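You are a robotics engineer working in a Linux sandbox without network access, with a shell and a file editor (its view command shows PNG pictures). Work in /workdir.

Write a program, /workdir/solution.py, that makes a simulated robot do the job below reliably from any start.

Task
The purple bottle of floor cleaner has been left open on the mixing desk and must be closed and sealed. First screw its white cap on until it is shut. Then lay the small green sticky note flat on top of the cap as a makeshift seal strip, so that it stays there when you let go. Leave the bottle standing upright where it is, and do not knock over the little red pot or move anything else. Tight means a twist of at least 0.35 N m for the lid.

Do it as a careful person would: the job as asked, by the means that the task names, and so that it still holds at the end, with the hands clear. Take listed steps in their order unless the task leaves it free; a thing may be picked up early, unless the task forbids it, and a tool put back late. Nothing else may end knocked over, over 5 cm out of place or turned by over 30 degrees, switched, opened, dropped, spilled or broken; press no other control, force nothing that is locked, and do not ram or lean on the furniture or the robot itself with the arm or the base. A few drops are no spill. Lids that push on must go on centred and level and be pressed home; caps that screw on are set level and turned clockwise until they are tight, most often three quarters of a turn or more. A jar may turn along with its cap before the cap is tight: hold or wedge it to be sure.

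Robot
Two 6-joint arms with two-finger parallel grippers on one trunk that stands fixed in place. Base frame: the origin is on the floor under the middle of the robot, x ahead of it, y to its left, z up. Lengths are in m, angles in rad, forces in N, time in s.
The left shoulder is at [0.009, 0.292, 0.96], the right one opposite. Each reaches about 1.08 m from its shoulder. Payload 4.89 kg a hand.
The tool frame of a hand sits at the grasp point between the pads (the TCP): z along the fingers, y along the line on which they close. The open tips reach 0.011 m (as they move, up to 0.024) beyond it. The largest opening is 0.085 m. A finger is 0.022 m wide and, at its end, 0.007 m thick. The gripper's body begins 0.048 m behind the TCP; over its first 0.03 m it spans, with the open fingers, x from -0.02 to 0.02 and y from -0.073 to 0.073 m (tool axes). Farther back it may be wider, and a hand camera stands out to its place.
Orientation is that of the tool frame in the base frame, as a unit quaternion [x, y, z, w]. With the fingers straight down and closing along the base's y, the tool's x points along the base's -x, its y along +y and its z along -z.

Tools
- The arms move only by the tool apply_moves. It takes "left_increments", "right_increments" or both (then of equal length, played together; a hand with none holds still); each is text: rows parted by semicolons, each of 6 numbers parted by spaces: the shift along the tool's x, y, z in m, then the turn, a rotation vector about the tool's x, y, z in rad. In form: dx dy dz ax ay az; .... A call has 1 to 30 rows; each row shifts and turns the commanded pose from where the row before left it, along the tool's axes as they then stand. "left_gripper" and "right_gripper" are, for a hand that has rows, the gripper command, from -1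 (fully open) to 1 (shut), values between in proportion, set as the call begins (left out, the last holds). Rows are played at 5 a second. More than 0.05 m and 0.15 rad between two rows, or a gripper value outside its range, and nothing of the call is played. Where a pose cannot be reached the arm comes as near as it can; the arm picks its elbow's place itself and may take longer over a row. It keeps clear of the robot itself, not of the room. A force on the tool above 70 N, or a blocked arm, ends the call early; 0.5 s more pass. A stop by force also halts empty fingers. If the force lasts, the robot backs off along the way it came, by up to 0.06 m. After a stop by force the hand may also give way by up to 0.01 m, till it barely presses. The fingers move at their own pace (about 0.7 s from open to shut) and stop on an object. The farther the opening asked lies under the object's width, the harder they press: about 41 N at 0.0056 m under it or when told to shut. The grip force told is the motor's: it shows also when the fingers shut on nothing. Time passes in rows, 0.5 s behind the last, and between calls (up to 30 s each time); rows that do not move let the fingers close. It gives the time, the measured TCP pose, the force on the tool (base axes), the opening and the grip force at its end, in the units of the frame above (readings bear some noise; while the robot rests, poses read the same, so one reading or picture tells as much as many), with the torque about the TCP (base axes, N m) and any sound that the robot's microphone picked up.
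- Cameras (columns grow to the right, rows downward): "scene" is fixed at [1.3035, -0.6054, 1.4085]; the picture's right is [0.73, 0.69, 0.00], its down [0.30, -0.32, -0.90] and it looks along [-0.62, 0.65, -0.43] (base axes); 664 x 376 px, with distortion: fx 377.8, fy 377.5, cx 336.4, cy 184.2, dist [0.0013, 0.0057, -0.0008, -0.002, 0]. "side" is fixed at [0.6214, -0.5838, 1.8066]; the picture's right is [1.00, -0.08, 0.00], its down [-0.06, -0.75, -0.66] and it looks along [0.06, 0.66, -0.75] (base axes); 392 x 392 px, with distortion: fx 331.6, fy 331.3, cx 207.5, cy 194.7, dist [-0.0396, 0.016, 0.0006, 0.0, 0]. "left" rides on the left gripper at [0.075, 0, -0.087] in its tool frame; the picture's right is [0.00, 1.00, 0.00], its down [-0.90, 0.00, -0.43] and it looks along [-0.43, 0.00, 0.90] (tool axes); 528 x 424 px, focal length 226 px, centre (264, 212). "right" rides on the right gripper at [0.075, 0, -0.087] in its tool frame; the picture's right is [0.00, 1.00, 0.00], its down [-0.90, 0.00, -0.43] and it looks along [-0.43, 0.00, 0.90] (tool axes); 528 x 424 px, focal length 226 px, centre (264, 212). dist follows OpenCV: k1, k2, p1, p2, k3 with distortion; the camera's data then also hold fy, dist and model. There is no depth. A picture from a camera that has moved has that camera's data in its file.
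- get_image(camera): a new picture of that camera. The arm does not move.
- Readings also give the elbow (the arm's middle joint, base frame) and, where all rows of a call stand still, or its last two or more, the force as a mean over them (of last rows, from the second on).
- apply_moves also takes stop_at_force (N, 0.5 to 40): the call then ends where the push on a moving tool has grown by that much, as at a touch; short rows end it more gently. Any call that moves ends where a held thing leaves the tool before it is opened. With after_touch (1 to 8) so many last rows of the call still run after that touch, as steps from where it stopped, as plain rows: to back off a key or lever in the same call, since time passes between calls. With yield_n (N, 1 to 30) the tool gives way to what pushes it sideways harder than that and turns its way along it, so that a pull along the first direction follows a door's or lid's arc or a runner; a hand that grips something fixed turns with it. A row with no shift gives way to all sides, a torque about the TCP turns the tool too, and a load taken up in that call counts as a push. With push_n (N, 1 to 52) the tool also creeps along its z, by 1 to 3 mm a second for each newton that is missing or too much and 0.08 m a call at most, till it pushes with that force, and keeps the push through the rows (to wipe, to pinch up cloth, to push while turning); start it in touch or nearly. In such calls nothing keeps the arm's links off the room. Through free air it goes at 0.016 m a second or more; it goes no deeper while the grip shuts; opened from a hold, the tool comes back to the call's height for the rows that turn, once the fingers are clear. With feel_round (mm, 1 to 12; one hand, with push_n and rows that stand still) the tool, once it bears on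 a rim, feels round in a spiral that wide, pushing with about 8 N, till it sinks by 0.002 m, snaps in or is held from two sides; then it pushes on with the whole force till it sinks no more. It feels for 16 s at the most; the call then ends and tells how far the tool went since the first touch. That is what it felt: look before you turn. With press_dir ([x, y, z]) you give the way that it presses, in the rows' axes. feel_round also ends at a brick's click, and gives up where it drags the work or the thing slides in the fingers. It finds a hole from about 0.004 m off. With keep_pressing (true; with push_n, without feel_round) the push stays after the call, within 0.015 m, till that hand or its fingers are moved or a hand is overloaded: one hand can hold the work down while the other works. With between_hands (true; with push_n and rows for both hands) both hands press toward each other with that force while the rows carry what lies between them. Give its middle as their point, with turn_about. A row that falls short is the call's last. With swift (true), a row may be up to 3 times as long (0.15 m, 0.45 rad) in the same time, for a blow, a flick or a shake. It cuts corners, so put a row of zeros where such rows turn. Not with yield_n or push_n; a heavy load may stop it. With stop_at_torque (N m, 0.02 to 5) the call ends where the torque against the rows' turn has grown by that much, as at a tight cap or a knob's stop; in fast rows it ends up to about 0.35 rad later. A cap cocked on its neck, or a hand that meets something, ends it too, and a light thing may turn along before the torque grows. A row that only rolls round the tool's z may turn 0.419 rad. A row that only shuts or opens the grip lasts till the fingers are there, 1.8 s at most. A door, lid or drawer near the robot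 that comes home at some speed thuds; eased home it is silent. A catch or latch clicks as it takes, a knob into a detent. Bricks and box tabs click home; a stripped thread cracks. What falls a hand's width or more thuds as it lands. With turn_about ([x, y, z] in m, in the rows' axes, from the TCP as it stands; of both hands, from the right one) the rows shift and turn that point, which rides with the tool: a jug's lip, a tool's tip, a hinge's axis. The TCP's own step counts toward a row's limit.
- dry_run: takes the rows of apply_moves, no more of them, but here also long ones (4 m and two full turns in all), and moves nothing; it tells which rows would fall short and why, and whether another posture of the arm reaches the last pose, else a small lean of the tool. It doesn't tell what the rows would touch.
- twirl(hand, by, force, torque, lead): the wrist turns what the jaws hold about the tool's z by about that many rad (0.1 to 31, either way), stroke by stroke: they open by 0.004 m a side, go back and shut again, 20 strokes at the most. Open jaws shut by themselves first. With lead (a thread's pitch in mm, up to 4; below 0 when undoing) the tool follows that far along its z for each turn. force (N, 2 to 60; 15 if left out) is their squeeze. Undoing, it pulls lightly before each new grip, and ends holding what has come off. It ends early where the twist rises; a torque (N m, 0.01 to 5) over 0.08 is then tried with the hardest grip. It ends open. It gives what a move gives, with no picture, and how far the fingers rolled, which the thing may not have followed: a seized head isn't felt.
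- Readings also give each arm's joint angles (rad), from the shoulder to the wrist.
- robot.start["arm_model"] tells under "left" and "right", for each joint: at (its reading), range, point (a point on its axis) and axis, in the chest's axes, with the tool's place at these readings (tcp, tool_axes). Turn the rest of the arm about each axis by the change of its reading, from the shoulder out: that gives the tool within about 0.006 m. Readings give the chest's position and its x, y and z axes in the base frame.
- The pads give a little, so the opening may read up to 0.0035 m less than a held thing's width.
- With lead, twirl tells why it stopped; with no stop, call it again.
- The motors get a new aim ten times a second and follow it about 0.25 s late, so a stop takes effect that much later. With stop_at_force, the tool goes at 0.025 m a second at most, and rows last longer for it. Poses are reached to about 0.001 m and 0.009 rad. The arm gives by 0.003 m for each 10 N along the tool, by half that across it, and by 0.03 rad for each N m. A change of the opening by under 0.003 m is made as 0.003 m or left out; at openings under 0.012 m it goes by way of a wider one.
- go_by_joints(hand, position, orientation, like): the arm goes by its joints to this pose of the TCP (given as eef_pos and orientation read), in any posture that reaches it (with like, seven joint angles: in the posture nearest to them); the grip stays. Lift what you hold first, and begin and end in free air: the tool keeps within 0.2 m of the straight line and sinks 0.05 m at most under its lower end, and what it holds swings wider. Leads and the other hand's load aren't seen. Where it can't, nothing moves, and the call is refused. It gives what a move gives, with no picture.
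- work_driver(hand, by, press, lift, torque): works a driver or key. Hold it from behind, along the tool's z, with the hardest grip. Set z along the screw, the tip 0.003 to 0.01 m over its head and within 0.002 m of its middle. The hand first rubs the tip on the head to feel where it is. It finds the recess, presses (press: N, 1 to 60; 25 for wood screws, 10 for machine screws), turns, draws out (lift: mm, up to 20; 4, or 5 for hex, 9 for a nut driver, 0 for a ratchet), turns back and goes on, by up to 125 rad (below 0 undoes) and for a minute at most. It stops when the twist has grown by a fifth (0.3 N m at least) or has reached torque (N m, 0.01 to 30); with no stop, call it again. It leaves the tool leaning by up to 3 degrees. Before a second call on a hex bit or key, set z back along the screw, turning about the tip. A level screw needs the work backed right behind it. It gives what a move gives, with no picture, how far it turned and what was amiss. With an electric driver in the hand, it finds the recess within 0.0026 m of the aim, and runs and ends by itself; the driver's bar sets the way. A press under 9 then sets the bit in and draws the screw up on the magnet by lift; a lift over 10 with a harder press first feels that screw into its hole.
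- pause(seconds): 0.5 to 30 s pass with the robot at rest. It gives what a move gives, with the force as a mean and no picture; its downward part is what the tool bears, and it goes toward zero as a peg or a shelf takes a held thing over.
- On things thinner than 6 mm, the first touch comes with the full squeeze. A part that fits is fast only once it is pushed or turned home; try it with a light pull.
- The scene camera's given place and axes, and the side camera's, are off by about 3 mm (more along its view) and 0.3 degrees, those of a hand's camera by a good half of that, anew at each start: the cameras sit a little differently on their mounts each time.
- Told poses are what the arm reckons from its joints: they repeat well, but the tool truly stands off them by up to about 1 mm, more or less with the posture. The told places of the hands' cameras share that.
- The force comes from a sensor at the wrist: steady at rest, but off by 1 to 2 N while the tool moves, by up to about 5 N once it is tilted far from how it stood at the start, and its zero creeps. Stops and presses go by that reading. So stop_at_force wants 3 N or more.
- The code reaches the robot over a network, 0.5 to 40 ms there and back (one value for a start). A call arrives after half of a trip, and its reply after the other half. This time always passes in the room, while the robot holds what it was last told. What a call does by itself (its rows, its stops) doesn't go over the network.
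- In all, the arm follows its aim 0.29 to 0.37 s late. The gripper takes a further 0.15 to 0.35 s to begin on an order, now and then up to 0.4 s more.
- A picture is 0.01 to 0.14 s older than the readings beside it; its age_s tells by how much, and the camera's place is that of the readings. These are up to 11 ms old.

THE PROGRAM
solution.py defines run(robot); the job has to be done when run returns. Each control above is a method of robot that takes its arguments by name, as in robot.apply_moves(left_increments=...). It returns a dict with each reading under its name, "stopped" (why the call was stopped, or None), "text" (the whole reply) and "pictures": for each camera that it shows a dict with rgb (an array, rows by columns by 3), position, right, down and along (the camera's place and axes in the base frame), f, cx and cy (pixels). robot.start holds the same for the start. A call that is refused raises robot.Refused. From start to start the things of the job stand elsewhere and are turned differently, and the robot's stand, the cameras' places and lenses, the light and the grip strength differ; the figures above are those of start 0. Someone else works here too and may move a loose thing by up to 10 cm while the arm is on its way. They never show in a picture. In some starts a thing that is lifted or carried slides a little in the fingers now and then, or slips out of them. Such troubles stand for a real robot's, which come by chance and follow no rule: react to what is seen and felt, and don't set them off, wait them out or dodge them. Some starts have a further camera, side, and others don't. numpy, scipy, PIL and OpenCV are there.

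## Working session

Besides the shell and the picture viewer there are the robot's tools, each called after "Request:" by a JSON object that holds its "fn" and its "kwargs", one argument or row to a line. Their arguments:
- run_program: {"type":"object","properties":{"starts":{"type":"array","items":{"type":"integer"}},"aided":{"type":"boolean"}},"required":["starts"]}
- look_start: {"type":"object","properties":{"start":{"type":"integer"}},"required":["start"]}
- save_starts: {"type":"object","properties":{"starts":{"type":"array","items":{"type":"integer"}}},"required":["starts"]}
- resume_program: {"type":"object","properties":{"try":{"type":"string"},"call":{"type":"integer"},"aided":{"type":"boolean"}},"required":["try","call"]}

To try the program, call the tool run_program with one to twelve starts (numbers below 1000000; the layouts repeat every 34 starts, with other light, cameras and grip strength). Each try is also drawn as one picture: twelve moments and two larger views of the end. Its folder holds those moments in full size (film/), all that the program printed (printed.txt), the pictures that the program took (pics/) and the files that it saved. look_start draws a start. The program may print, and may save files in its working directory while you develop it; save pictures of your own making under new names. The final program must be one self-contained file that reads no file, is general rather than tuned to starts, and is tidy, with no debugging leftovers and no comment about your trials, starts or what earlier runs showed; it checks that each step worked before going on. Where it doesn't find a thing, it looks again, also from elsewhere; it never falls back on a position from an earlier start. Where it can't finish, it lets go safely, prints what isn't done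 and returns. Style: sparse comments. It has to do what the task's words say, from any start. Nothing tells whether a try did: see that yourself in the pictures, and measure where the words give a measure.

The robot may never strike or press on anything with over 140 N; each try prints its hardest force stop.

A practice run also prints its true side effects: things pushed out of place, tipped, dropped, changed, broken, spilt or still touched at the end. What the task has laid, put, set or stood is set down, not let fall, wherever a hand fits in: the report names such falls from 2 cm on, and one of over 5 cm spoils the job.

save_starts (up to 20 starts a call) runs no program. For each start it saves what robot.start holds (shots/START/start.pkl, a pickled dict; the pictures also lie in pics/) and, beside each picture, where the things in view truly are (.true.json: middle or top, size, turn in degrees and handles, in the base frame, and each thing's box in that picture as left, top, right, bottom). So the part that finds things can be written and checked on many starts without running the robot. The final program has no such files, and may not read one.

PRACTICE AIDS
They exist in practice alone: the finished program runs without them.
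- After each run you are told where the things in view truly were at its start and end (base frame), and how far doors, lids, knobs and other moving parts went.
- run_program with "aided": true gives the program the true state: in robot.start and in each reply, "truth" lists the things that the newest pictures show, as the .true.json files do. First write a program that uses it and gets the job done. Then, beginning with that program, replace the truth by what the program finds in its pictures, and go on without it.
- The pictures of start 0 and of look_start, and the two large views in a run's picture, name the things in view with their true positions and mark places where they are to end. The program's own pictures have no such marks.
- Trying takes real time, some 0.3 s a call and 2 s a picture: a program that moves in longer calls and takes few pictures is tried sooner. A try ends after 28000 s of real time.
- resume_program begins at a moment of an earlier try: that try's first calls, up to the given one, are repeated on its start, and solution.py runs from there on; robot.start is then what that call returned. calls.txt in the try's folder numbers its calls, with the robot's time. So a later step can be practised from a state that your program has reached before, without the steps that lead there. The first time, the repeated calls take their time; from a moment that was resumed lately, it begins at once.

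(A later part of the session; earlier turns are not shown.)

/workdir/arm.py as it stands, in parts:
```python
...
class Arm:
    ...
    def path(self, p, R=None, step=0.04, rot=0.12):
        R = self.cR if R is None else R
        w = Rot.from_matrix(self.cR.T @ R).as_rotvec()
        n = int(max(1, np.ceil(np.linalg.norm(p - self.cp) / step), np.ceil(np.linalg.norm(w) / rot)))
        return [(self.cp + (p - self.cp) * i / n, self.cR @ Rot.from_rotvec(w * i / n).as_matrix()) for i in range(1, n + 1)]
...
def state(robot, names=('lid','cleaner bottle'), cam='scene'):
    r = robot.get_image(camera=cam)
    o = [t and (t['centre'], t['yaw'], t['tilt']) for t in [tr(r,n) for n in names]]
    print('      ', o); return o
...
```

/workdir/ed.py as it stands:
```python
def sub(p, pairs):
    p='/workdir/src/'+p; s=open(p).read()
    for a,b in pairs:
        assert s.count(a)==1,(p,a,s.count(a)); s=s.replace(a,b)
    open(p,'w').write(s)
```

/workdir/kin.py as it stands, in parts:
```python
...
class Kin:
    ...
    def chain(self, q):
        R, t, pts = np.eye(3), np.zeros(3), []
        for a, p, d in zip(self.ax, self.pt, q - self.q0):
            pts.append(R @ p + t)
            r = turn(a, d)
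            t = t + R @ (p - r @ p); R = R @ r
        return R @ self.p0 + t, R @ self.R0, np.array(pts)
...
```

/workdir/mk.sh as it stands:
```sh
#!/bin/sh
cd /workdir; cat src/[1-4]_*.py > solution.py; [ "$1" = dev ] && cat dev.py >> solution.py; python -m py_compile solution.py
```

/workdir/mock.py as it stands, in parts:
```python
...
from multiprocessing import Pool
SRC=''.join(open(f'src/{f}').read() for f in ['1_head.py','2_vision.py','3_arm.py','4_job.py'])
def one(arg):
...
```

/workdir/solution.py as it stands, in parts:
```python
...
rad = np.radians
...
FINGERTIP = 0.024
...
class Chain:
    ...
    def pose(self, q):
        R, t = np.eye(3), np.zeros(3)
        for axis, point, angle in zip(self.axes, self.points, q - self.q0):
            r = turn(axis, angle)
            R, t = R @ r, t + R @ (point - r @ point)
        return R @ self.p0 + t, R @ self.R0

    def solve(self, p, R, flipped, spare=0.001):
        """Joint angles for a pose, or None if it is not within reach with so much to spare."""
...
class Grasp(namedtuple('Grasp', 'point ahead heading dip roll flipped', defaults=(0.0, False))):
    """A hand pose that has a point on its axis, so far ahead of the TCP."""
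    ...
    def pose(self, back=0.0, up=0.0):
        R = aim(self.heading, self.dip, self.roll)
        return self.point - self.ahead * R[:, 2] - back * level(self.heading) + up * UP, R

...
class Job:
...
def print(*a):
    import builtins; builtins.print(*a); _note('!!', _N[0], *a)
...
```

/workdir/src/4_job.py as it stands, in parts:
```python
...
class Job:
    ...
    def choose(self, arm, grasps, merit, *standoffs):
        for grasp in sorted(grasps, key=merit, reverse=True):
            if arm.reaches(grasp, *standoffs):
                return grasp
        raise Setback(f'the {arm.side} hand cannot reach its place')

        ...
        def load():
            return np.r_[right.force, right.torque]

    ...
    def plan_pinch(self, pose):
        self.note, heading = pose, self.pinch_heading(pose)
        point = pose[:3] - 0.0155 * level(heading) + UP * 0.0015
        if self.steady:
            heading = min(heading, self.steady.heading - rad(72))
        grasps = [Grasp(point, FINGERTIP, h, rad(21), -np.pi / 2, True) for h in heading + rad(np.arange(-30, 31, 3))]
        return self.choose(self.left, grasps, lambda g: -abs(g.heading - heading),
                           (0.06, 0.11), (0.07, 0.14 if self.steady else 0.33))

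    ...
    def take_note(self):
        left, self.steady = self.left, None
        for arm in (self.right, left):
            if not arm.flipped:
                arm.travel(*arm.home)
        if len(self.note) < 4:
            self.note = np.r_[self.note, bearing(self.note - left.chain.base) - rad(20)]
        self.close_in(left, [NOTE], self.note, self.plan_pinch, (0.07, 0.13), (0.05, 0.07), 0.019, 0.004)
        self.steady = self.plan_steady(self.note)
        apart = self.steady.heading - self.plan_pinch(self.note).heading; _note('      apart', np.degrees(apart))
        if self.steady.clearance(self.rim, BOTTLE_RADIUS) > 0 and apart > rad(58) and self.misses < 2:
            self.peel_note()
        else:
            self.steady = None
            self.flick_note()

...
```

```bash
cd /workdir && python mock.py 27,10 6;  python mock.py all 4 note; python mock.py all 4 bottle
```

```text
12 of 12 clean 12 calls 177
6 2 OK [] {'lbottle': (-13, ['flick_note', 'pinch_note', 'line'])} {'b': [689.0, 31.0], 'n': [790.0, 99.0]}
27 0 FAIL ['Setback: the left hand cannot reach its place @take_note/close_in/plan_pinch/choose', 'Not done: the note is not on the cap (the left hand cannot reach its place @take_note/close_in/plan_pinch/choose).']  {'b': [472.0, -484.0], 'n': [559.0, -441.0]}
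134 of 136 clean 133 calls 263
0 1 FAIL ['Setback: the right hand cannot reach the neck @put_cap_on/sight_neck/seat_heading/turning_range', 'Not done: the cap is not on the bottle; the cap is not tight; the note is not on the cap (the right hand cannot reach the neck @put_cap_on/sight_neck/seat_heading/turning_range).']  {'b': [1052.0, 33.0], 'n': [806.0, 113.0]}
2 0 FAIL ['Setback: the right hand cannot reach the neck @put_cap_on/sight_neck/seat_heading/turning_range', 'Not done: the cap is not on the bottle; the cap is not tight; the note is not on the cap (the right hand cannot reach the neck @put_cap_on/sight_neck/seat_heading/turning_range).']  {'b': [1002.0, 88.0], 'n': [806.0, 113.0]}
5 1 OK [] {'rbottle': (-16, ['put_cap_on', 'pick_cap', 'line'])} {'b': [873.0, -147.0], 'n': [735.0, 113.0]}
7 1 FAIL ['Setback: the right hand cannot reach the neck @put_cap_on/sight_neck/seat_heading/turning_range', 'Not done: the cap is not on the bottle; the cap is not tight; the note is not on the cap (the right hand cannot reach the neck @put_cap_on/sight_neck/seat_heading/turning_range).']  {'b': [929.0, 243.0], 'n': [806.0, 113.0]}
16 1 FAIL ['Setback: the right hand cannot reach the neck @put_cap_on/sight_neck/seat_heading/turning_range', 'Not done: the cap is not on the bottle; the cap is not tight; the note is not on the cap (the right hand cannot reach the neck @put_cap_on/sight_neck/seat_heading/turning_range).']  {'b': [979.0, 187.0], 'n': [771.0, 149.0]}
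18 1 FAIL ['Setback: the right hand cannot reach the neck @put_cap_on/sight_neck/seat_heading/turning_range', 'Not done: the cap is not on the bottle; the cap is not tight; the note is not on the cap (the right hand cannot reach the neck @put_cap_on/sight_neck/seat_heading/turning_range).']  {'b': [1003.0, 89.0], 'n': [806.0, 113.0]}
33 3 FAIL ['Setback: the right hand cannot reach the neck @put_cap_on/sight_neck/seat_heading/turning_range', 'Not done: the cap is not on the bottle; the cap is not tight; the note is not on the cap (the right hand cannot reach the neck @put_cap_on/sight_neck/seat_heading/turning_range).']  {'b': [1005.0, 88.0], 'n': [700.0, 148.0]}
127 of 136 clean 126 calls 319
```

```bash
cd /workdir && python - <<'E'
from ed import sub
sub('4_job.py',[("rad(21), -np.pi / 2, True) for h in heading + rad(np.arange(-30, 31, 3))]","rad(21), -np.pi / 2, True) for h in heading + rad(np.arange(-30, 46, 3))]")])
E
python mock.py 27 8 note; python - <<'E'
import pickle,glob,numpy as np,os
os.chdir('/workdir')
import solution
for f in sorted(glob.glob('/workdir/runs/0[23]*_start*/log.pkl')):
    try: L=pickle.load(open(f,'rb'))
    except Exception as e: continue
    first={}; out=[]
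    for i,e in enumerate(L):
        t=e[5]
        if not t: continue
        n=e[2]
        if n not in first: first[n]=(t[0],0)
        elif first[n][1]==0 and e[0]=='measure':
            d=np.linalg.norm((t[0]-first[n][0])[:2]); first[n]=(first[n][0],1)
            if d>0.008: out.append((n,i,round(d*1000)))
    if out: print(f.split('/')[3],out)
E
ls runs | wc -l
```

```text
27 0 FAIL ['Setback: the left hand cannot reach its place @take_note/close_in/plan_pinch/choose', 'Not done: the note is not on the cap (the left hand cannot reach its place @take_note/close_in/plan_pinch/choose).']  {'b': [472.0, -484.0], 'n': [559.0, -441.0]}
5 of 8 clean 5 calls 177
72Traceback (most recent call last):
  File "<stdin>", line 9, in <module>
IndexError: tuple index out of range
```

```bash
cd /workdir && python - <<'E'
import pickle,glob,numpy as np,os
os.chdir('/workdir')
import solution
for f in sorted(glob.glob('/workdir/runs/0[23]*_start*/log.pkl')):
    try: L=pickle.load(open(f,'rb'))
    except Exception as e: continue
    first={}; out=[]
    for i,e in enumerate(L):
        if len(e)<7: continue
        t=e[5]
        if not t: continue
        n=e[2]
        if n not in first: first[n]=(t[0],0)
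        elif first[n][1]==0 and e[0]=='measure':
            d=np.linalg.norm((t[0]-first[n][0])[:2]); first[n]=(first[n][0],1)
            if d>0.008: out.append((n,i,round(d*1000)))
    print(f.split('/')[3],out,end=' | ')
E
python - <<'E'
import pickle,sys,os
os.chdir('/workdir'); sys.path.insert(0,'.')
from solution import *
st=pickle.load(open('runs/035_start61/state.pkl','rb'))
class R: start=st['start']; Refused=Exception
j=Job(R)
point=np.array([.559,-.441+.0155,.895])
for h in range(-100,-30,5):
    g=Grasp(point,FINGERTIP,rad(h),rad(21),-np.pi/2,True)
    print(h,[None if q is None else np.degrees(q).round() for q in (j.left.chain.solve(*g.pose(*s),True,0.006) for s in ((0,0),(0.06,0.11),(0.07,0.33),(0.12,0.33)))])
E
```

```text
022_start2 [] | 022_start27 [] | 022_start30 [] | 023_start2 [] | 024_start4 [] | 026_start0 [] | 026_start27 [] | 026_start4 [] | 026_start6 [] | 027_start6 [] | 028_start6 [] | 029_start6 [] | 030_start6 [] | 031_start0 [] | 031_start1 [] | 031_start11 [] | 031_start14 [] | 031_start15 [] | 031_start2 [] | 031_start27 [] | 031_start3 [] | 031_start5 [] | 031_start7 [] | 031_start8 [] | 031_start9 [] | 032_start6 [] | 033_start6 [] | 034_start6 [] | 035_start36 [] | 035_start40 [] | 035_start44 [] | 035_start45 [] | 035_start46 [] | 035_start47 [] | 035_start49 [] | 035_start50 [] | 035_start51 [] | 035_start52 [] | 035_start61 [] | 035_start66 [] | -100 [None, None, None, None]
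-95 [None, None, None, None]
-90 [None, array([ 37.,  65.,  18., -40., -41.,  64.]), None, None]
-85 [array([ 41.,  74.,  16., -28., -50.,  71.]), array([ 38.,  58.,  32., -30., -47.,  69.]), None, None]
-80 [array([ 43.,  68.,  27., -21., -55.,  75.]), array([ 40.,  54.,  40., -23., -53.,  73.]), None, None]
-75 [array([ 44.,  65.,  33., -16., -61.,  78.]), array([ 41.,  51.,  45., -19., -59.,  77.]), None, array([ 38.,  45.,  22., -48., -56.,  75.])]
-70 [array([ 45.,  63.,  37., -13., -67.,  81.]), array([ 43.,  48.,  49., -16., -65.,  80.]), None, array([ 41.,  41.,  29., -43., -63.,  79.])]
-65 [array([ 47.,  62.,  39., -11., -73.,  83.]), array([ 45.,  47.,  51., -14., -72.,  83.]), None, array([ 44.,  39.,  33., -41., -70.,  82.])]
-60 [array([ 49.,  62.,  40., -10., -79.,  86.]), array([ 48.,  47.,  52., -13., -79.,  86.]), None, array([ 46.,  38.,  34., -39., -77.,  85.])]
-55 [array([ 50.,  62.,  40., -10., -86.,  88.]), array([ 50.,  47.,  52., -13., -85.,  88.]), None, array([ 50.,  38.,  34., -39., -85.,  88.])]
-50 [array([ 52.,  62.,  38., -10., -92.,  91.]), array([ 52.,  48.,  50., -13., -92.,  91.]), None, array([ 53.,  40.,  31., -40., -92.,  91.])]
-45 [array([ 54.,  64.,  36., -12., -98.,  93.]), array([ 55.,  49.,  48., -15., -99.,  93.]), None, array([  56.,   43.,   26.,  -42., -100.,   94.])]
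-40 [array([  55.,   66.,   31.,  -14., -104.,   96.]), array([  57.,   51.,   43.,  -17., -106.,   96.]), None, array([  58.,   48.,   17.,  -47., -107.,   97.])]
-35 [array([  57.,   69.,   24.,  -19., -111.,   98.]), array([  59.,   55.,   37.,  -21., -112.,   99.]), None, None]
```

```bash
cd /workdir && python - <<'E'
from ed import sub
sub('4_job.py',[("for h in heading + rad(np.arange(-30, 46, 3))]","for h in heading + rad(np.arange(-30, 31, 3))]"),
("""        return self.choose(self.left, grasps, lambda g: -abs(g.heading - heading),
                           (0.06, 0.11), (0.07, 0.14 if self.steady else 0.33))""",
"""        standoffs = [(0.06, 0.11)] if self.steady else [(0.06, 0.11), (0.11, 0.33)]
        return self.choose(self.left, grasps, lambda g: -abs(g.heading - heading), *standoffs)"""),
("self.plan_pinch, (0.07, 0.13), (0.05, 0.07)","self.plan_pinch, (0.11, 0.13), (0.05, 0.07)")])
E
python mock.py all 2;  python mock.py 27,10,6,23 10 note
```

```text
68 of 68 clean 68 calls 263
27 3 OK ['apart [60]']  {'b': [472.0, -484.0], 'n': [574.0, -418.0]}
27 4 OK ['apart [45]']  {'b': [472.0, -484.0], 'n': [604.0, -444.0]}
27 9 OK ['apart [57]']  {'b': [472.0, -484.0], 'n': [581.0, -406.0]}
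6 2 OK [] {'lbottle': (-13, ['flick_note', 'pinch_note', 'line'])} {'b': [689.0, 31.0], 'n': [790.0, 99.0]}
40 of 40 clean 34 calls 177
```

```bash
cd /workdir && ./mk.sh dev && cat sm.py
```

```text
import sys,re,glob
for d in sorted(glob.glob(f'runs/{sys.argv[1]}_*'),key=lambda d:int(d.split('start')[1])):
    L=open(d+'/dev.txt').read().split('\n'); T='\n'.join(L)
    b=re.findall(r' b(-?\d+)\.0',T); tw=re.findall(r'\d+:-?\d\.\d\d',T)
    print(d[5:],'byaw',b[:1],b[3:4],b[-1:],'tw',' '.join(tw[-4:]),'| fixed',re.findall(r'fixed (\[.*\])',T),'Lgap',re.findall(r'lay_note.*Lgap (\S+)',T))
    for l in L:
        if re.search(r'!!|held thing|heard|> (lay_cap|tip_cap|flick)|None',l) and 'Setback: the right hand stopped in' not in l and 'is tight' not in l: print('     ',re.sub(r'the commanded pose.*|stopped in |Lgap.*','',l.strip())[:120])
```

Request:
{"fn": "run_program", "kwargs": {
  "starts": [95,38,53,54,55,56,57,58,59,60,62,63],
  "aided": false
}}

```text
start 95: the program ran to its end; ended at 374 s after 259 calls; force stops 0; side effects: none; picture: runs/036_start95/film.png
truly, at the start (base frame, m): cleaner bottle middle [0.472, -0.484, 0.968], turned -168.0 degrees; sticky note middle [0.55, -0.39, 0.894], turned -90.0 degrees; lid middle [0.53, -0.73, 0.853], turned -90.0 degrees
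truly, at the end (base frame, m): cleaner bottle middle [0.472, -0.482, 0.968], turned -167.0 degrees; sticky note middle [0.471, -0.483, 1.096], turned -59.0 degrees; lid middle [0.472, -0.482, 1.084], turned 6.0 degrees; computer keyboard middle [0.562, -0.147, 0.851], turned -90.0 degrees; earplug pot middle [0.551, -0.39, 0.869], turned -90.0 degrees
truly, parts that move: reverb fader slides from 0 (shut) to 85 (open) mm: 25.5 at the start, 24.9 to 25.5 on the way, 24.9 at the end; backing fader slides from 0 (shut) to 85 (open) mm: 35.7 at the start, 35.1 to 35.7 on the way, 35.1 at the end; master fader slides from 0 (shut) to 85 (open) mm: 42.5 at the start, 41.9 to 42.5 on the way, 41.9 at the end; controller rewind button slides from 0 (shut) to 3 (open) mm: -0 at the start, -0 to -0 on the way, -0 at the end; vocal fader slides from 0 (shut) to 85 (open) mm: 42.5 at the start, 41.9 to 42.5 on the way, 41.9 at the end; pad fader slides from 0 (shut) to 85 (open) mm: 38.2 at the start, 37.7 to 38.2 on the way, 37.7 at the end; controller stop button slides from 0 (shut) to 3 (open) mm: -0 at the start, -0 to -0 on the way, -0 at the end; keys fader slides from 0 (shut) to 85 (open) mm: 32.3 at the start, 31.7 to 32.3 on the way, 31.7 at the end
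Setback: the right hand fell short of its place
Setback: cannot find the note
Setback: cannot find the note
Setback: cannot find the note
Not done: the note is not on the cap (cannot find the note).

start 38: the program ran to its end; ended at 306 s after 197 calls; force stops 0; side effects: none; picture: runs/036_start38/film.png
truly, at the start (base frame, m): cleaner bottle middle [0.805, 0.083, 0.968], turned -6.0 degrees; sticky note middle [0.7, 0.149, 0.894], turned -45.0 degrees; lid middle [0.926, -0.106, 0.853], turned -45.0 degrees
truly, at the end (base frame, m): cleaner bottle middle [0.802, 0.083, 0.968], turned -23.0 degrees; sticky note middle [0.801, 0.082, 1.096], turned -33.0 degrees; lid middle [0.802, 0.083, 1.084], turned 40.0 degrees; reverb fader middle [0.798, 0.353, 0.956], slid to 0.025 (shut 0.0, open 0.085); earplug pot middle [0.697, 0.152, 0.869], turned -45.0 degrees; master fader middle [0.828, 0.344, 0.965], slid to 0.042 (shut 0.0, open 0.085); controller rewind button middle [0.85, 0.31, 0.956], slid to -0.0 (shut 0.0, open 0.003); backing fader middle [0.785, 0.379, 0.961], slid to 0.0352 (shut 0.0, open 0.085); controller stop button middle [0.87, 0.291, 0.956], slid to -0.0 (shut 0.0, open 0.003); controller play button middle [0.89, 0.271, 0.956], slid to -0.0 (shut 0.0, open 0.003); vocal fader middle [0.769, 0.402, 0.965], slid to 0.042 (shut 0.0, open 0.085); controller record button middle [0.91, 0.251, 0.956], slid to -0.0 (shut 0.0, open 0.003); pad fader middle [0.747, 0.419, 0.962], slid to 0.0377 (shut 0.0, open 0.085); jog wheel middle [0.919, 0.305, 0.986], turned to 0.0 degrees (shut 0.0, open 270.0); keys fader middle [0.724, 0.435, 0.959], slid to 0.0318 (shut 0.0, open 0.085); master mute button middle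 [0.878, 0.394, 1.003], slid to -0.0 (shut 0.0, open 0.003)
truly, parts that move: reverb fader slides from 0 (shut) to 85 (open) mm: 25.5 at the start, 25 to 25.5 on the way, 25 at the end; master fader slides from 0 (shut) to 85 (open) mm: 42.5 at the start, 42 to 42.5 on the way, 42 at the end; controller rewind button slides from 0 (shut) to 3 (open) mm: -0 at the start, -0 to -0 on the way, -0 at the end; controller stop button slides from 0 (shut) to 3 (open) mm: -0 at the start, -0 to -0 on the way, -0 at the end; backing fader slides from 0 (shut) to 85 (open) mm: 35.7 at the start, 35.2 to 35.7 on the way, 35.2 at the end; controller play button slides from 0 (shut) to 3 (open) mm: -0 at the start, -0 to -0 on the way, -0 at the end; vocal fader slides from 0 (shut) to 85 (open) mm: 42.5 at the start, 42 to 42.5 on the way, 42 at the end; controller record button slides from 0 (shut) to 3 (open) mm: -0 at the start, -0 to -0 on the way, -0 at the end
The cap is tight and the note lies on it.

start 53: the program ran to its end; ended at 331 s after 194 calls; force stops 0; side effects: none; picture: runs/036_start53/film.png
truly, at the start (base frame, m): cleaner bottle middle [0.858, -0.086, 0.968], turned -123.0 degrees; sticky note middle [0.771, 0.078, 0.894], turned -45.0 degrees; lid middle [0.997, -0.177, 0.853], turned -45.0 degrees
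truly, at the end (base frame, m): cleaner bottle middle [0.853, -0.082, 0.968], turned -124.0 degrees; sticky note middle [0.855, -0.082, 1.096], turned -40.0 degrees; lid middle [0.853, -0.082, 1.084], turned 61.0 degrees; earplug pot middle [0.77, 0.078, 0.869], turned -45.0 degrees; controller stop button middle [0.941, 0.22, 0.956], slid to -0.0 (shut 0.0, open 0.003); controller rewind button middle [0.921, 0.239, 0.956], slid to -0.0 (shut 0.0, open 0.003); controller play button middle [0.961, 0.2, 0.956], slid to -0.0 (shut 0.0, open 0.003); controller record button middle [0.98, 0.18, 0.956], slid to -0.0 (shut 0.0, open 0.003); master fader middle [0.899, 0.273, 0.964], slid to 0.0419 (shut 0.0, open 0.085); reverb fader middle [0.869, 0.282, 0.956], slid to 0.0249 (shut 0.0, open 0.085); backing fader middle [0.856, 0.308, 0.961], slid to 0.0351 (shut 0.0, open 0.085); jog wheel middle [0.99, 0.234, 0.986], turned to 0.0 degrees (shut 0.0, open 270.0); vocal fader middle [0.84, 0.331, 0.964], slid to 0.0419 (shut 0.0, open 0.085); pad fader middle [0.818, 0.348, 0.962], slid to 0.0377 (shut 0.0, open 0.085); controller loop button middle [0.999, 0.282, 1.007], slid to -0.0 (shut 0.0, open 0.003); master mute button middle [0.949, 0.323, 1.003], slid to -0.0 (shut 0.0, open 0.003)
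truly, parts that move: controller stop button slides from 0 (shut) to 3 (open) mm: -0 at the start, -0 to -0 on the way, -0 at the end; controller rewind button slides from 0 (shut) to 3 (open) mm: -0 at the start, -0 to -0 on the way, -0 at the end; controller play button slides from 0 (shut) to 3 (open) mm: -0 at the start, -0 to -0 on the way, -0 at the end; reverb fader slides from 0 (shut) to 85 (open) mm: 25.5 at the start, 24.9 to 25.5 on the way, 24.9 at the end; master fader slides from 0 (shut) to 85 (open) mm: 42.5 at the start, 41.9 to 42.5 on the way, 41.9 at the end; controller record button slides from 0 (shut) to 3 (open) mm: -0 at the start, -0 to -0 on the way, -0 at the end; backing fader slides from 0 (shut) to 85 (open) mm: 35.7 at the start, 35.1 to 35.7 on the way, 35.1 at the end; jog wheel turns from 0 (shut) to 270 (open) degrees: 0 at the start, 0 to 0 on the way, 0 at the end
The cap is tight and the note lies on it.

start 54: the program ran to its end; ended at 582 s after 347 calls; force stops 0; side effects: none; picture: runs/036_start54/film.png
truly, at the start (base frame, m): cleaner bottle middle [0.8, 0.139, 0.968], turned 135.0 degrees; sticky note middle [0.7, 0.149, 0.894], turned -45.0 degrees; lid middle [0.926, -0.106, 0.853], turned -45.0 degrees
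truly, at the end (base frame, m): cleaner bottle middle [0.796, 0.141, 0.968], turned 149.0 degrees; sticky note middle [0.796, 0.141, 1.096], turned -29.0 degrees; lid middle [0.796, 0.141, 1.084], turned 59.0 degrees; reverb fader middle [0.798, 0.353, 0.955], slid to 0.0243 (shut 0.0, open 0.085); backing fader middle [0.784, 0.379, 0.961], slid to 0.0345 (shut 0.0, open 0.085); master fader middle [0.828, 0.344, 0.964], slid to 0.0413 (shut 0.0, open 0.085); vocal fader middle [0.769, 0.402, 0.964], slid to 0.0413 (shut 0.0, open 0.085); pad fader middle [0.747, 0.419, 0.962], slid to 0.0371 (shut 0.0, open 0.085); controller rewind button middle [0.85, 0.311, 0.956], slid to -0.0 (shut 0.0, open 0.003); keys fader middle [0.724, 0.435, 0.959], slid to 0.0311 (shut 0.0, open 0.085); controller stop button middle [0.87, 0.291, 0.956], slid to -0.0 (shut 0.0, open 0.003); reverb mute button middle [0.858, 0.414, 1.003], slid to -0.0 (shut 0.0, open 0.003); controller play button middle [0.89, 0.271, 0.956], slid to -0.0 (shut 0.0, open 0.003); guitar fader middle [0.706, 0.455, 0.96], slid to 0.0328 (shut 0.0, open 0.085); backing mute button middle [0.839, 0.433, 1.003], slid to -0.0 (shut 0.0, open 0.003); master mute button middle [0.878, 0.394, 1.003], slid to -0.0 (shut 0.0, open 0.003)
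truly, parts that move: reverb fader slides from 0 (shut) to 85 (open) mm: 25.5 at the start, 24.3 to 25.5 on the way, 24.3 at the end; backing fader slides from 0 (shut) to 85 (open) mm: 35.7 at the start, 34.5 to 35.7 on the way, 34.5 at the end; master fader slides from 0 (shut) to 85 (open) mm: 42.5 at the start, 41.3 to 42.5 on the way, 41.3 at the end; vocal fader slides from 0 (shut) to 85 (open) mm: 42.5 at the start, 41.3 to 42.5 on the way, 41.3 at the end; controller rewind button slides from 0 (shut) to 3 (open) mm: -0 at the start, -0 to -0 on the way, -0 at the end; pad fader slides from 0 (shut) to 85 (open) mm: 38.2 at the start, 37.1 to 38.2 on the way, 37.1 at the end; controller stop button slides from 0 (shut) to 3 (open) mm: -0 at the start, -0 to -0 on the way, -0 at the end; keys fader slides from 0 (shut) to 85 (open) mm: 32.3 at the start, 31.1 to 32.3 on the way, 31.1 at the end
Setback: the right hand stopped in row 4 (right hand): the held thing left the tool; the commanded pose is now the measured one
Setback: the right hand stopped in row 6 (right hand): the held thing left the tool; the commanded pose is now the measured one
Setback: the right hand stopped in row 4 (right hand): the held thing left the tool; the commanded pose is now the measured one
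Setback: the right hand stopped in row 5 (right hand): the held thing left the tool; the commanded pose is now the measured one
Setback: the right hand stopped in row 6 (right hand): the held thing left the tool; the commanded pose is now the measured one
Setback: the right hand stopped in row 6 (right hand): the held thing left the tool; the commanded pose is now the measured one
The cap is tight and the note lies on it.

start 55: the program ran to its end; ended at 292 s after 184 calls; force stops 0; side effects: none; picture: runs/036_start55/film.png
truly, at the start (base frame, m): cleaner bottle middle [0.892, 0.128, 0.968], turned 99.0 degrees; sticky note middle [0.771, 0.148, 0.894], turned -45.0 degrees; lid middle [0.997, -0.106, 0.853], turned -45.0 degrees
truly, at the end (base frame, m): cleaner bottle middle [0.892, 0.129, 0.968], turned 105.0 degrees; sticky note middle [0.891, 0.128, 1.096], turned -26.0 degrees; lid middle [0.892, 0.129, 1.084], turned 73.0 degrees; reverb fader middle [0.869, 0.353, 0.956], slid to 0.025 (shut 0.0, open 0.085); master fader middle [0.899, 0.344, 0.965], slid to 0.042 (shut 0.0, open 0.085); backing fader middle [0.856, 0.379, 0.961], slid to 0.0352 (shut 0.0, open 0.085); controller rewind button middle [0.921, 0.31, 0.956], slid to -0.0 (shut 0.0, open 0.003); controller stop button middle [0.941, 0.29, 0.956], slid to -0.0 (shut 0.0, open 0.003); vocal fader middle [0.84, 0.402, 0.965], slid to 0.042 (shut 0.0, open 0.085); controller play button middle [0.961, 0.271, 0.956], slid to -0.0 (shut 0.0, open 0.003); pad fader middle [0.818, 0.419, 0.962], slid to 0.0378 (shut 0.0, open 0.085); jog wheel middle [0.99, 0.304, 0.986], turned to 0.0 degrees (shut 0.0, open 270.0); earplug pot middle [0.769, 0.151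, 0.869], turned -46.0 degrees; controller record button middle [0.98, 0.251, 0.956], slid to -0.0 (shut 0.0, open 0.003); master mute button middle [0.949, 0.394, 1.003], slid to -0.0 (shut 0.0, open 0.003); reverb mute button middle [0.929, 0.413, 1.003], slid to -0.0 (shut 0.0, open 0.003)
truly, parts that move: reverb fader slides from 0 (shut) to 85 (open) mm: 25.5 at the start, 25 to 25.5 on the way, 25 at the end; master fader slides from 0 (shut) to 85 (open) mm: 42.5 at the start, 42 to 42.5 on the way, 42 at the end; backing fader slides from 0 (shut) to 85 (open) mm: 35.7 at the start, 35.2 to 35.7 on the way, 35.2 at the end; controller rewind button slides from 0 (shut) to 3 (open) mm: -0 at the start, -0 to -0 on the way, -0 at the end; controller stop button slides from 0 (shut) to 3 (open) mm: -0 at the start, -0 to -0 on the way, -0 at the end; vocal fader slides from 0 (shut) to 85 (open) mm: 42.5 at the start, 42 to 42.5 on the way, 42 at the end; controller play button slides from 0 (shut) to 3 (open) mm: -0 at the start, -0 to -0 on the way, -0 at the end; pad fader slides from 0 (shut) to 85 (open) mm: 38.2 at the start, 37.8 to 38.2 on the way, 37.8 at the end
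The cap is tight and the note lies on it.

start 56: the program ran to its end; ended at 278 s after 189 calls; force stops 0; side effects: none; picture: runs/036_start56/film.png
truly, at the start (base frame, m): cleaner bottle middle [0.805, -0.046, 0.968], turned 155.0 degrees; sticky note middle [0.735, 0.113, 0.894], turned -45.0 degrees; lid middle [0.962, -0.141, 0.853], turned -45.0 degrees
truly, at the end (base frame, m): cleaner bottle middle [0.803, -0.049, 0.968], turned 147.0 degrees; sticky note middle [0.801, -0.049, 1.096], turned -40.0 degrees; lid middle [0.803, -0.049, 1.084], turned 54.0 degrees; earplug pot middle [0.734, 0.114, 0.869], turned -45.0 degrees; controller stop button middle [0.905, 0.255, 0.956], slid to -0.0 (shut 0.0, open 0.003); controller rewind button middle [0.885, 0.275, 0.956], slid to -0.0 (shut 0.0, open 0.003); controller play button middle [0.925, 0.236, 0.956], slid to -0.0 (shut 0.0, open 0.003); reverb fader middle [0.834, 0.318, 0.956], slid to 0.0251 (shut 0.0, open 0.085); master fader middle [0.863, 0.309, 0.965], slid to 0.0421 (shut 0.0, open 0.085); controller record button middle [0.945, 0.216, 0.956], slid to -0.0 (shut 0.0, open 0.003); backing fader middle [0.82, 0.344, 0.961], slid to 0.0353 (shut 0.0, open 0.085); jog wheel middle [0.954, 0.269, 0.986], turned to 0.0 degrees (shut 0.0, open 270.0); vocal fader middle [0.805, 0.367, 0.965], slid to 0.0421 (shut 0.0, open 0.085); pad fader middle [0.783, 0.384, 0.962], slid to 0.0378 (shut 0.0, open 0.085); desk mat middle [0.633, 0.261, 0.842], turned -45.0 degrees; keys fader middle [0.76, 0.4, 0.959], slid to 0.0319 (shut 0.0, open 0.085)
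truly, parts that move: controller rewind button slides from 0 (shut) to 3 (open) mm: -0 at the start, -0 to -0 on the way, -0 at the end; controller stop button slides from 0 (shut) to 3 (open) mm: -0 at the start, -0 to -0 on the way, -0 at the end; controller play button slides from 0 (shut) to 3 (open) mm: -0 at the start, -0 to -0 on the way, -0 at the end; reverb fader slides from 0 (shut) to 85 (open) mm: 25.5 at the start, 25.1 to 25.5 on the way, 25.1 at the end; master fader slides from 0 (shut) to 85 (open) mm: 42.5 at the start, 42.1 to 42.5 on the way, 42.1 at the end; controller record button slides from 0 (shut) to 3 (open) mm: -0 at the start, -0 to -0 on the way, -0 at the end; backing fader slides from 0 (shut) to 85 (open) mm: 35.7 at the start, 35.3 to 35.7 on the way, 35.3 at the end; jog wheel turns from 0 (shut) to 270 (open) degrees: 0 at the start, 0 to 0 on the way, 0 at the end
The cap is tight and the note lies on it.

start 57: the program ran to its end; ended at 288 s after 183 calls; force stops 0; side effects: none; picture: runs/036_start57/film.png
truly, at the start (base frame, m): cleaner bottle middle [0.91, -0.018, 0.968], turned -110.0 degrees; sticky note middle [0.735, 0.113, 0.894], turned -45.0 degrees; lid middle [0.962, -0.141, 0.853], turned -45.0 degrees
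truly, at the end (base frame, m): cleaner bottle middle [0.913, -0.018, 0.968], turned -110.0 degrees; sticky note middle [0.913, -0.017, 1.096], turned -35.0 degrees; lid middle [0.913, -0.018, 1.083], turned 48.0 degrees; controller play button middle [0.925, 0.235, 0.956], slid to -0.0 (shut 0.0, open 0.003); controller record button middle [0.945, 0.215, 0.956], slid to -0.0 (shut 0.0, open 0.003); controller stop button middle [0.905, 0.255, 0.956], slid to -0.0 (shut 0.0, open 0.003); controller rewind button middle [0.886, 0.275, 0.956], slid to -0.0 (shut 0.0, open 0.003); jog wheel middle [0.955, 0.269, 0.986], turned to 0.0 degrees (shut 0.0, open 270.0); earplug pot middle [0.739, 0.111, 0.869], turned -45.0 degrees; master fader middle [0.863, 0.308, 0.965], slid to 0.042 (shut 0.0, open 0.085); reverb fader middle [0.834, 0.318, 0.956], slid to 0.025 (shut 0.0, open 0.085); controller bounce button middle [1.003, 0.278, 1.007], slid to -0.0 (shut 0.0, open 0.003); controller click button middle [0.984, 0.298, 1.007], slid to -0.0 (shut 0.0, open 0.003); controller loop button middle [0.964, 0.318, 1.007], slid to -0.0 (shut 0.0, open 0.003); backing fader middle [0.82, 0.343, 0.961], slid to 0.0352 (shut 0.0, open 0.085); master mute button middle [0.913, 0.359, 1.003], slid to -0.0 (shut 0.0, open 0.003)
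truly, parts that move: controller play button slides from 0 (shut) to 3 (open) mm: -0 at the start, -0 to -0 on the way, -0 at the end; controller record button slides from 0 (shut) to 3 (open) mm: -0 at the start, -0 to -0 on the way, -0 at the end; controller stop button slides from 0 (shut) to 3 (open) mm: -0 at the start, -0 to -0 on the way, -0 at the end; controller rewind button slides from 0 (shut) to 3 (open) mm: -0 at the start, -0 to -0 on the way, -0 at the end; jog wheel turns from 0 (shut) to 270 (open) degrees: 0 at the start, 0 to 0 on the way, 0 at the end; master fader slides from 0 (shut) to 85 (open) mm: 42.5 at the start, 42 to 42.5 on the way, 42 at the end; reverb fader slides from 0 (shut) to 85 (open) mm: 25.5 at the start, 25 to 25.5 on the way, 25 at the end; backing fader slides from 0 (shut) to 85 (open) mm: 35.7 at the start, 35.2 to 35.7 on the way, 35.2 at the end
The cap is tight and the note lies on it.

start 58: the program ran to its end; ended at 313 s after 201 calls; force stops 0; side effects: none; picture: runs/036_start58/film.png
truly, at the start (base frame, m): cleaner bottle middle [0.898, 0.075, 0.968], turned -10.0 degrees; sticky note middle [0.771, 0.078, 0.894], turned -45.0 degrees; lid middle [0.997, -0.177, 0.853], turned -45.0 degrees
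truly, at the end (base frame, m): cleaner bottle middle [0.892, 0.071, 0.968], turned -31.0 degrees; sticky note middle [0.892, 0.07, 1.096], turned -30.0 degrees; lid middle [0.892, 0.071, 1.084], turned 47.0 degrees; reverb fader middle [0.869, 0.282, 0.956], slid to 0.025 (shut 0.0, open 0.085); master fader middle [0.899, 0.273, 0.965], slid to 0.042 (shut 0.0, open 0.085); backing fader middle [0.856, 0.308, 0.961], slid to 0.0352 (shut 0.0, open 0.085); controller rewind button middle [0.921, 0.239, 0.956], slid to -0.0 (shut 0.0, open 0.003); vocal fader middle [0.84, 0.331, 0.965], slid to 0.042 (shut 0.0, open 0.085); controller stop button middle [0.941, 0.22, 0.956], slid to -0.0 (shut 0.0, open 0.003); pad fader middle [0.818, 0.348, 0.962], slid to 0.0377 (shut 0.0, open 0.085); controller play button middle [0.961, 0.2, 0.956], slid to -0.0 (shut 0.0, open 0.003); master mute button middle [0.949, 0.323, 1.003], slid to -0.0 (shut 0.0, open 0.003); reverb mute button middle [0.929, 0.343, 1.003], slid to -0.0 (shut 0.0, open 0.003); keys fader middle [0.795, 0.364, 0.959], slid to 0.0318 (shut 0.0, open 0.085); jog wheel middle [0.99, 0.234, 0.986], turned to 0.0 degrees (shut 0.0, open 270.0); backing mute button middle [0.91, 0.362, 1.003], slid to -0.0 (shut 0.0, open 0.003)
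truly, parts that move: reverb fader slides from 0 (shut) to 85 (open) mm: 25.5 at the start, 25 to 25.5 on the way, 25 at the end; master fader slides from 0 (shut) to 85 (open) mm: 42.5 at the start, 42 to 42.5 on the way, 42 at the end; backing fader slides from 0 (shut) to 85 (open) mm: 35.7 at the start, 35.2 to 35.7 on the way, 35.2 at the end; controller rewind button slides from 0 (shut) to 3 (open) mm: -0 at the start, -0 to -0 on the way, -0 at the end; vocal fader slides from 0 (shut) to 85 (open) mm: 42.5 at the start, 42 to 42.5 on the way, 42 at the end; controller stop button slides from 0 (shut) to 3 (open) mm: -0 at the start, -0 to -0 on the way, -0 at the end; pad fader slides from 0 (shut) to 85 (open) mm: 38.2 at the start, 37.7 to 38.2 on the way, 37.7 at the end; controller play button slides from 0 (shut) to 3 (open) mm: -0 at the start, -0 to -0 on the way, -0 at the end
The cap is tight and the note lies on it.

start 59: the program ran to its end; ended at 296 s after 189 calls; force stops 0; side effects: none; picture: runs/036_start59/film.png
truly, at the start (base frame, m): cleaner bottle middle [0.893, 0.042, 0.968], turned -84.0 degrees; sticky note middle [0.771, 0.078, 0.894], turned -45.0 degrees; lid middle [0.997, -0.176, 0.853], turned -45.0 degrees
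truly, at the end (base frame, m): cleaner bottle middle [0.896, 0.041, 0.968], turned -74.0 degrees; sticky note middle [0.892, 0.04, 1.096], turned -31.0 degrees; lid middle [0.896, 0.041, 1.084], turned 72.0 degrees; reverb fader middle [0.869, 0.283, 0.956], slid to 0.025 (shut 0.0, open 0.085); master fader middle [0.899, 0.273, 0.965], slid to 0.042 (shut 0.0, open 0.085); controller rewind button middle [0.921, 0.24, 0.956], slid to -0.0 (shut 0.0, open 0.003); backing fader middle [0.856, 0.308, 0.961], slid to 0.0352 (shut 0.0, open 0.085); controller stop button middle [0.941, 0.22, 0.956], slid to -0.0 (shut 0.0, open 0.003); vocal fader middle [0.84, 0.332, 0.965], slid to 0.042 (shut 0.0, open 0.085); controller play button middle [0.96, 0.2, 0.956], slid to -0.0 (shut 0.0, open 0.003); jog wheel middle [0.99, 0.234, 0.986], turned to 0.0 degrees (shut 0.0, open 270.0); pad fader middle [0.818, 0.349, 0.962], slid to 0.0377 (shut 0.0, open 0.085); controller record button middle [0.98, 0.18, 0.956], slid to -0.0 (shut 0.0, open 0.003); master mute button middle [0.949, 0.324, 1.003], slid to -0.0 (shut 0.0, open 0.003); earplug pot middle [0.77, 0.079, 0.869], turned -45.0 degrees; reverb mute button middle [0.929, 0.343, 1.003], slid to -0.0 (shut 0.0, open 0.003)
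truly, parts that move: reverb fader slides from 0 (shut) to 85 (open) mm: 25.5 at the start, 25 to 25.5 on the way, 25 at the end; master fader slides from 0 (shut) to 85 (open) mm: 42.5 at the start, 42 to 42.5 on the way, 42 at the end; controller rewind button slides from 0 (shut) to 3 (open) mm: -0 at the start, -0 to -0 on the way, -0 at the end; backing fader slides from 0 (shut) to 85 (open) mm: 35.7 at the start, 35.2 to 35.7 on the way, 35.2 at the end; controller stop button slides from 0 (shut) to 3 (open) mm: -0 at the start, -0 to -0 on the way, -0 at the end; vocal fader slides from 0 (shut) to 85 (open) mm: 42.5 at the start, 42 to 42.5 on the way, 42 at the end; controller play button slides from 0 (shut) to 3 (open) mm: -0 at the start, -0 to -0 on the way, -0 at the end; pad fader slides from 0 (shut) to 85 (open) mm: 38.2 at the start, 37.7 to 38.2 on the way, 37.7 at the end
The cap is tight and the note lies on it.

start 60: the program ran to its end; ended at 298 s after 194 calls; force stops 0; side effects: none; picture: runs/036_start60/film.png
truly, at the start (base frame, m): cleaner bottle middle [0.806, -0.072, 0.968], turned 47.0 degrees; sticky note middle [0.771, 0.078, 0.894], turned -45.0 degrees; lid middle [0.997, -0.177, 0.853], turned -45.0 degrees; computer keyboard middle [0.607, 0.258, 0.851], turned -45.0 degrees; desk mat middle [0.668, 0.226, 0.842], turned -45.0 degrees
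truly, at the end (base frame, m): cleaner bottle middle [0.805, -0.07, 0.968], turned 46.0 degrees; sticky note middle [0.807, -0.07, 1.096], turned -41.0 degrees; lid middle [0.805, -0.07, 1.084], turned 57.0 degrees; earplug pot middle [0.771, 0.078, 0.869], turned -45.0 degrees; reverb fader middle [0.869, 0.282, 0.956], slid to 0.025 (shut 0.0, open 0.085); controller rewind button middle [0.921, 0.239, 0.956], slid to -0.0 (shut 0.0, open 0.003); master fader middle [0.899, 0.273, 0.965], slid to 0.042 (shut 0.0, open 0.085); controller stop button middle [0.941, 0.22, 0.956], slid to -0.0 (shut 0.0, open 0.003); backing fader middle [0.856, 0.308, 0.961], slid to 0.0352 (shut 0.0, open 0.085); controller play button middle [0.961, 0.2, 0.956], slid to -0.0 (shut 0.0, open 0.003); controller record button middle [0.98, 0.18, 0.956], slid to -0.0 (shut 0.0, open 0.003); vocal fader middle [0.84, 0.331, 0.965], slid to 0.042 (shut 0.0, open 0.085); desk mat middle [0.668, 0.226, 0.842], turned -45.0 degrees; pad fader middle [0.818, 0.348, 0.962], slid to 0.0377 (shut 0.0, open 0.085); jog wheel middle [0.99, 0.234, 0.986], turned to 0.0 degrees (shut 0.0, open 270.0); keys fader middle [0.795, 0.364, 0.959], slid to 0.0318 (shut 0.0, open 0.085)
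truly, parts that move: reverb fader slides from 0 (shut) to 85 (open) mm: 25.5 at the start, 25 to 25.5 on the way, 25 at the end; master fader slides from 0 (shut) to 85 (open) mm: 42.5 at the start, 42 to 42.5 on the way, 42 at the end; controller rewind button slides from 0 (shut) to 3 (open) mm: -0 at the start, -0 to -0 on the way, -0 at the end; backing fader slides from 0 (shut) to 85 (open) mm: 35.7 at the start, 35.2 to 35.7 on the way, 35.2 at the end; controller stop button slides from 0 (shut) to 3 (open) mm: -0 at the start, -0 to -0 on the way, -0 at the end; controller play button slides from 0 (shut) to 3 (open) mm: -0 at the start, -0 to -0 on the way, -0 at the end; vocal fader slides from 0 (shut) to 85 (open) mm: 42.5 at the start, 42 to 42.5 on the way, 42 at the end; pad fader slides from 0 (shut) to 85 (open) mm: 38.2 at the start, 37.7 to 38.2 on the way, 37.7 at the end
The cap is tight and the note lies on it.

start 62: the program ran to its end; ended at 303 s after 196 calls; force stops 0; side effects: none; picture: runs/036_start62/film.png
truly, at the start (base frame, m): cleaner bottle middle [0.832, -0.003, 0.968], turned -45.0 degrees; sticky note middle [0.771, 0.078, 0.894], turned -45.0 degrees; lid middle [0.997, -0.176, 0.853], turned -45.0 degrees; computer keyboard middle [0.607, 0.258, 0.851], turned -45.0 degrees; desk mat middle [0.668, 0.226, 0.842], turned -45.0 degrees; room fader middle [0.739, 0.425, 0.961], slid to 0.0357 (shut 0.0, open 0.085); guitar fader middle [0.777, 0.385, 0.96], slid to 0.034 (shut 0.0, open 0.085); overhead fader middle [0.719, 0.443, 0.96], slid to 0.034 (shut 0.0, open 0.085); bass fader middle [0.763, 0.41, 0.965], slid to 0.0425 (shut 0.0, open 0.085); keys fader middle [0.795, 0.365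, 0.96], slid to 0.0323 (shut 0.0, open 0.085); tom fader middle [0.702, 0.465, 0.963], slid to 0.0382 (shut 0.0, open 0.085); hat fader middle [0.675, 0.477, 0.956], slid to 0.0255 (shut 0.0, open 0.085); pad fader middle [0.819, 0.349, 0.963], slid to 0.0382 (shut 0.0, open 0.085); vocal fader middle [0.841, 0.332, 0.965], slid to 0.0425 (shut 0.0, open 0.085); snare fader middle [0.663, 0.504, 0.963], slid to 0.0382 (shut 0.0, open 0.085); backing fader middle [0.856, 0.308, 0.961], slid to 0.0357 (shut 0.0, open 0.085)
truly, at the end (base frame, m): cleaner bottle middle [0.833, -0.002, 0.968], turned -43.0 degrees; sticky note middle [0.833, -0.003, 1.096], turned -35.0 degrees; lid middle [0.833, -0.002, 1.084], turned 62.0 degrees; earplug pot middle [0.771, 0.078, 0.869], turned -44.0 degrees; reverb fader middle [0.869, 0.283, 0.956], slid to 0.025 (shut 0.0, open 0.085); master fader middle [0.899, 0.273, 0.965], slid to 0.042 (shut 0.0, open 0.085); backing fader middle [0.856, 0.308, 0.961], slid to 0.0352 (shut 0.0, open 0.085); controller rewind button middle [0.921, 0.24, 0.956], slid to -0.0 (shut 0.0, open 0.003); vocal fader middle [0.84, 0.332, 0.965], slid to 0.042 (shut 0.0, open 0.085); controller stop button middle [0.941, 0.22, 0.956], slid to -0.0 (shut 0.0, open 0.003); pad fader middle [0.818, 0.349, 0.962], slid to 0.0378 (shut 0.0, open 0.085); controller play button middle [0.96, 0.2, 0.956], slid to -0.0 (shut 0.0, open 0.003); keys fader middle [0.795, 0.364, 0.959], slid to 0.0318 (shut 0.0, open 0.085); controller record button middle [0.98, 0.18, 0.956], slid to -0.0 (shut 0.0, open 0.003); jog wheel middle [0.99, 0.234, 0.986], turned to 0.0 degrees (shut 0.0, open 270.0); guitar fader middle [0.777, 0.385, 0.96], slid to 0.0335 (shut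 0.0, open 0.085)
truly, parts that move: room fader slides from 0 (shut) to 85 (open) mm: 35.7 at the start, 35.2 to 35.7 on the way, 35.2 at the end; guitar fader slides from 0 (shut) to 85 (open) mm: 34 at the start, 33.5 to 34 on the way, 33.5 at the end; overhead fader slides from 0 (shut) to 85 (open) mm: 34 at the start, 33.5 to 34 on the way, 33.5 at the end; bass fader slides from 0 (shut) to 85 (open) mm: 42.5 at the start, 42 to 42.5 on the way, 42 at the end; keys fader slides from 0 (shut) to 85 (open) mm: 32.3 at the start, 31.8 to 32.3 on the way, 31.8 at the end; tom fader slides from 0 (shut) to 85 (open) mm: 38.2 at the start, 37.8 to 38.2 on the way, 37.8 at the end; hat fader slides from 0 (shut) to 85 (open) mm: 25.5 at the start, 25 to 25.5 on the way, 25 at the end; pad fader slides from 0 (shut) to 85 (open) mm: 38.2 at the start, 37.8 to 38.2 on the way, 37.8 at the end
The cap is tight and the note lies on it.

start 63: the program ran to its end; ended at 315 s after 190 calls; force stops 0; side effects: none; picture: runs/036_start63/film.png
truly, at the start (base frame, m): cleaner bottle middle [0.856, 0.006, 0.968], turned 93.0 degrees; sticky note middle [0.771, 0.149, 0.894], turned -45.0 degrees; lid middle [0.997, -0.106, 0.853], turned -45.0 degrees
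truly, at the end (base frame, m): cleaner bottle middle [0.864, 0.0, 0.968], turned 127.0 degrees; sticky note middle [0.861, 0.0, 1.096], turned -35.0 degrees; lid middle [0.864, 0.0, 1.084], turned 80.0 degrees; earplug pot middle [0.771, 0.15, 0.869], turned -45.0 degrees; controller stop button middle [0.941, 0.291, 0.956], slid to -0.0 (shut 0.0, open 0.003); controller rewind button middle [0.921, 0.311, 0.956], slid to -0.0 (shut 0.0, open 0.003); controller play button middle [0.96, 0.271, 0.956], slid to -0.0 (shut 0.0, open 0.003); controller record button middle [0.98, 0.251, 0.956], slid to -0.0 (shut 0.0, open 0.003); master fader middle [0.899, 0.344, 0.965], slid to 0.0419 (shut 0.0, open 0.085); reverb fader middle [0.869, 0.353, 0.956], slid to 0.0249 (shut 0.0, open 0.085); backing fader middle [0.856, 0.379, 0.961], slid to 0.0351 (shut 0.0, open 0.085); jog wheel middle [0.99, 0.305, 0.986], turned to 0.0 degrees (shut 0.0, open 270.0); vocal fader middle [0.84, 0.402, 0.965], slid to 0.0419 (shut 0.0, open 0.085); pad fader middle [0.818, 0.419, 0.962], slid to 0.0377 (shut 0.0, open 0.085); controller loop button middle [0.999, 0.354, 1.007], slid to -0.0 (shut 0.0, open 0.003); master mute button middle [0.949, 0.394, 1.003], slid to -0.0 (shut 0.0, open 0.003)
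truly, parts that move: controller stop button slides from 0 (shut) to 3 (open) mm: -0 at the start, -0 to -0 on the way, -0 at the end; controller rewind button slides from 0 (shut) to 3 (open) mm: -0 at the start, -0 to -0 on the way, -0 at the end; controller play button slides from 0 (shut) to 3 (open) mm: -0 at the start, -0 to -0 on the way, -0 at the end; master fader slides from 0 (shut) to 85 (open) mm: 42.5 at the start, 41.9 to 42.5 on the way, 41.9 at the end; reverb fader slides from 0 (shut) to 85 (open) mm: 25.5 at the start, 24.9 to 25.5 on the way, 24.9 at the end; controller record button slides from 0 (shut) to 3 (open) mm: -0 at the start, -0 to -0 on the way, -0 at the end; backing fader slides from 0 (shut) to 85 (open) mm: 35.7 at the start, 35.1 to 35.7 on the way, 35.1 at the end; jog wheel turns from 0 (shut) to 270 (open) degrees: 0 at the start, 0 to 0 on the way, 0 at the end
The cap is tight and the note lies on it.
```

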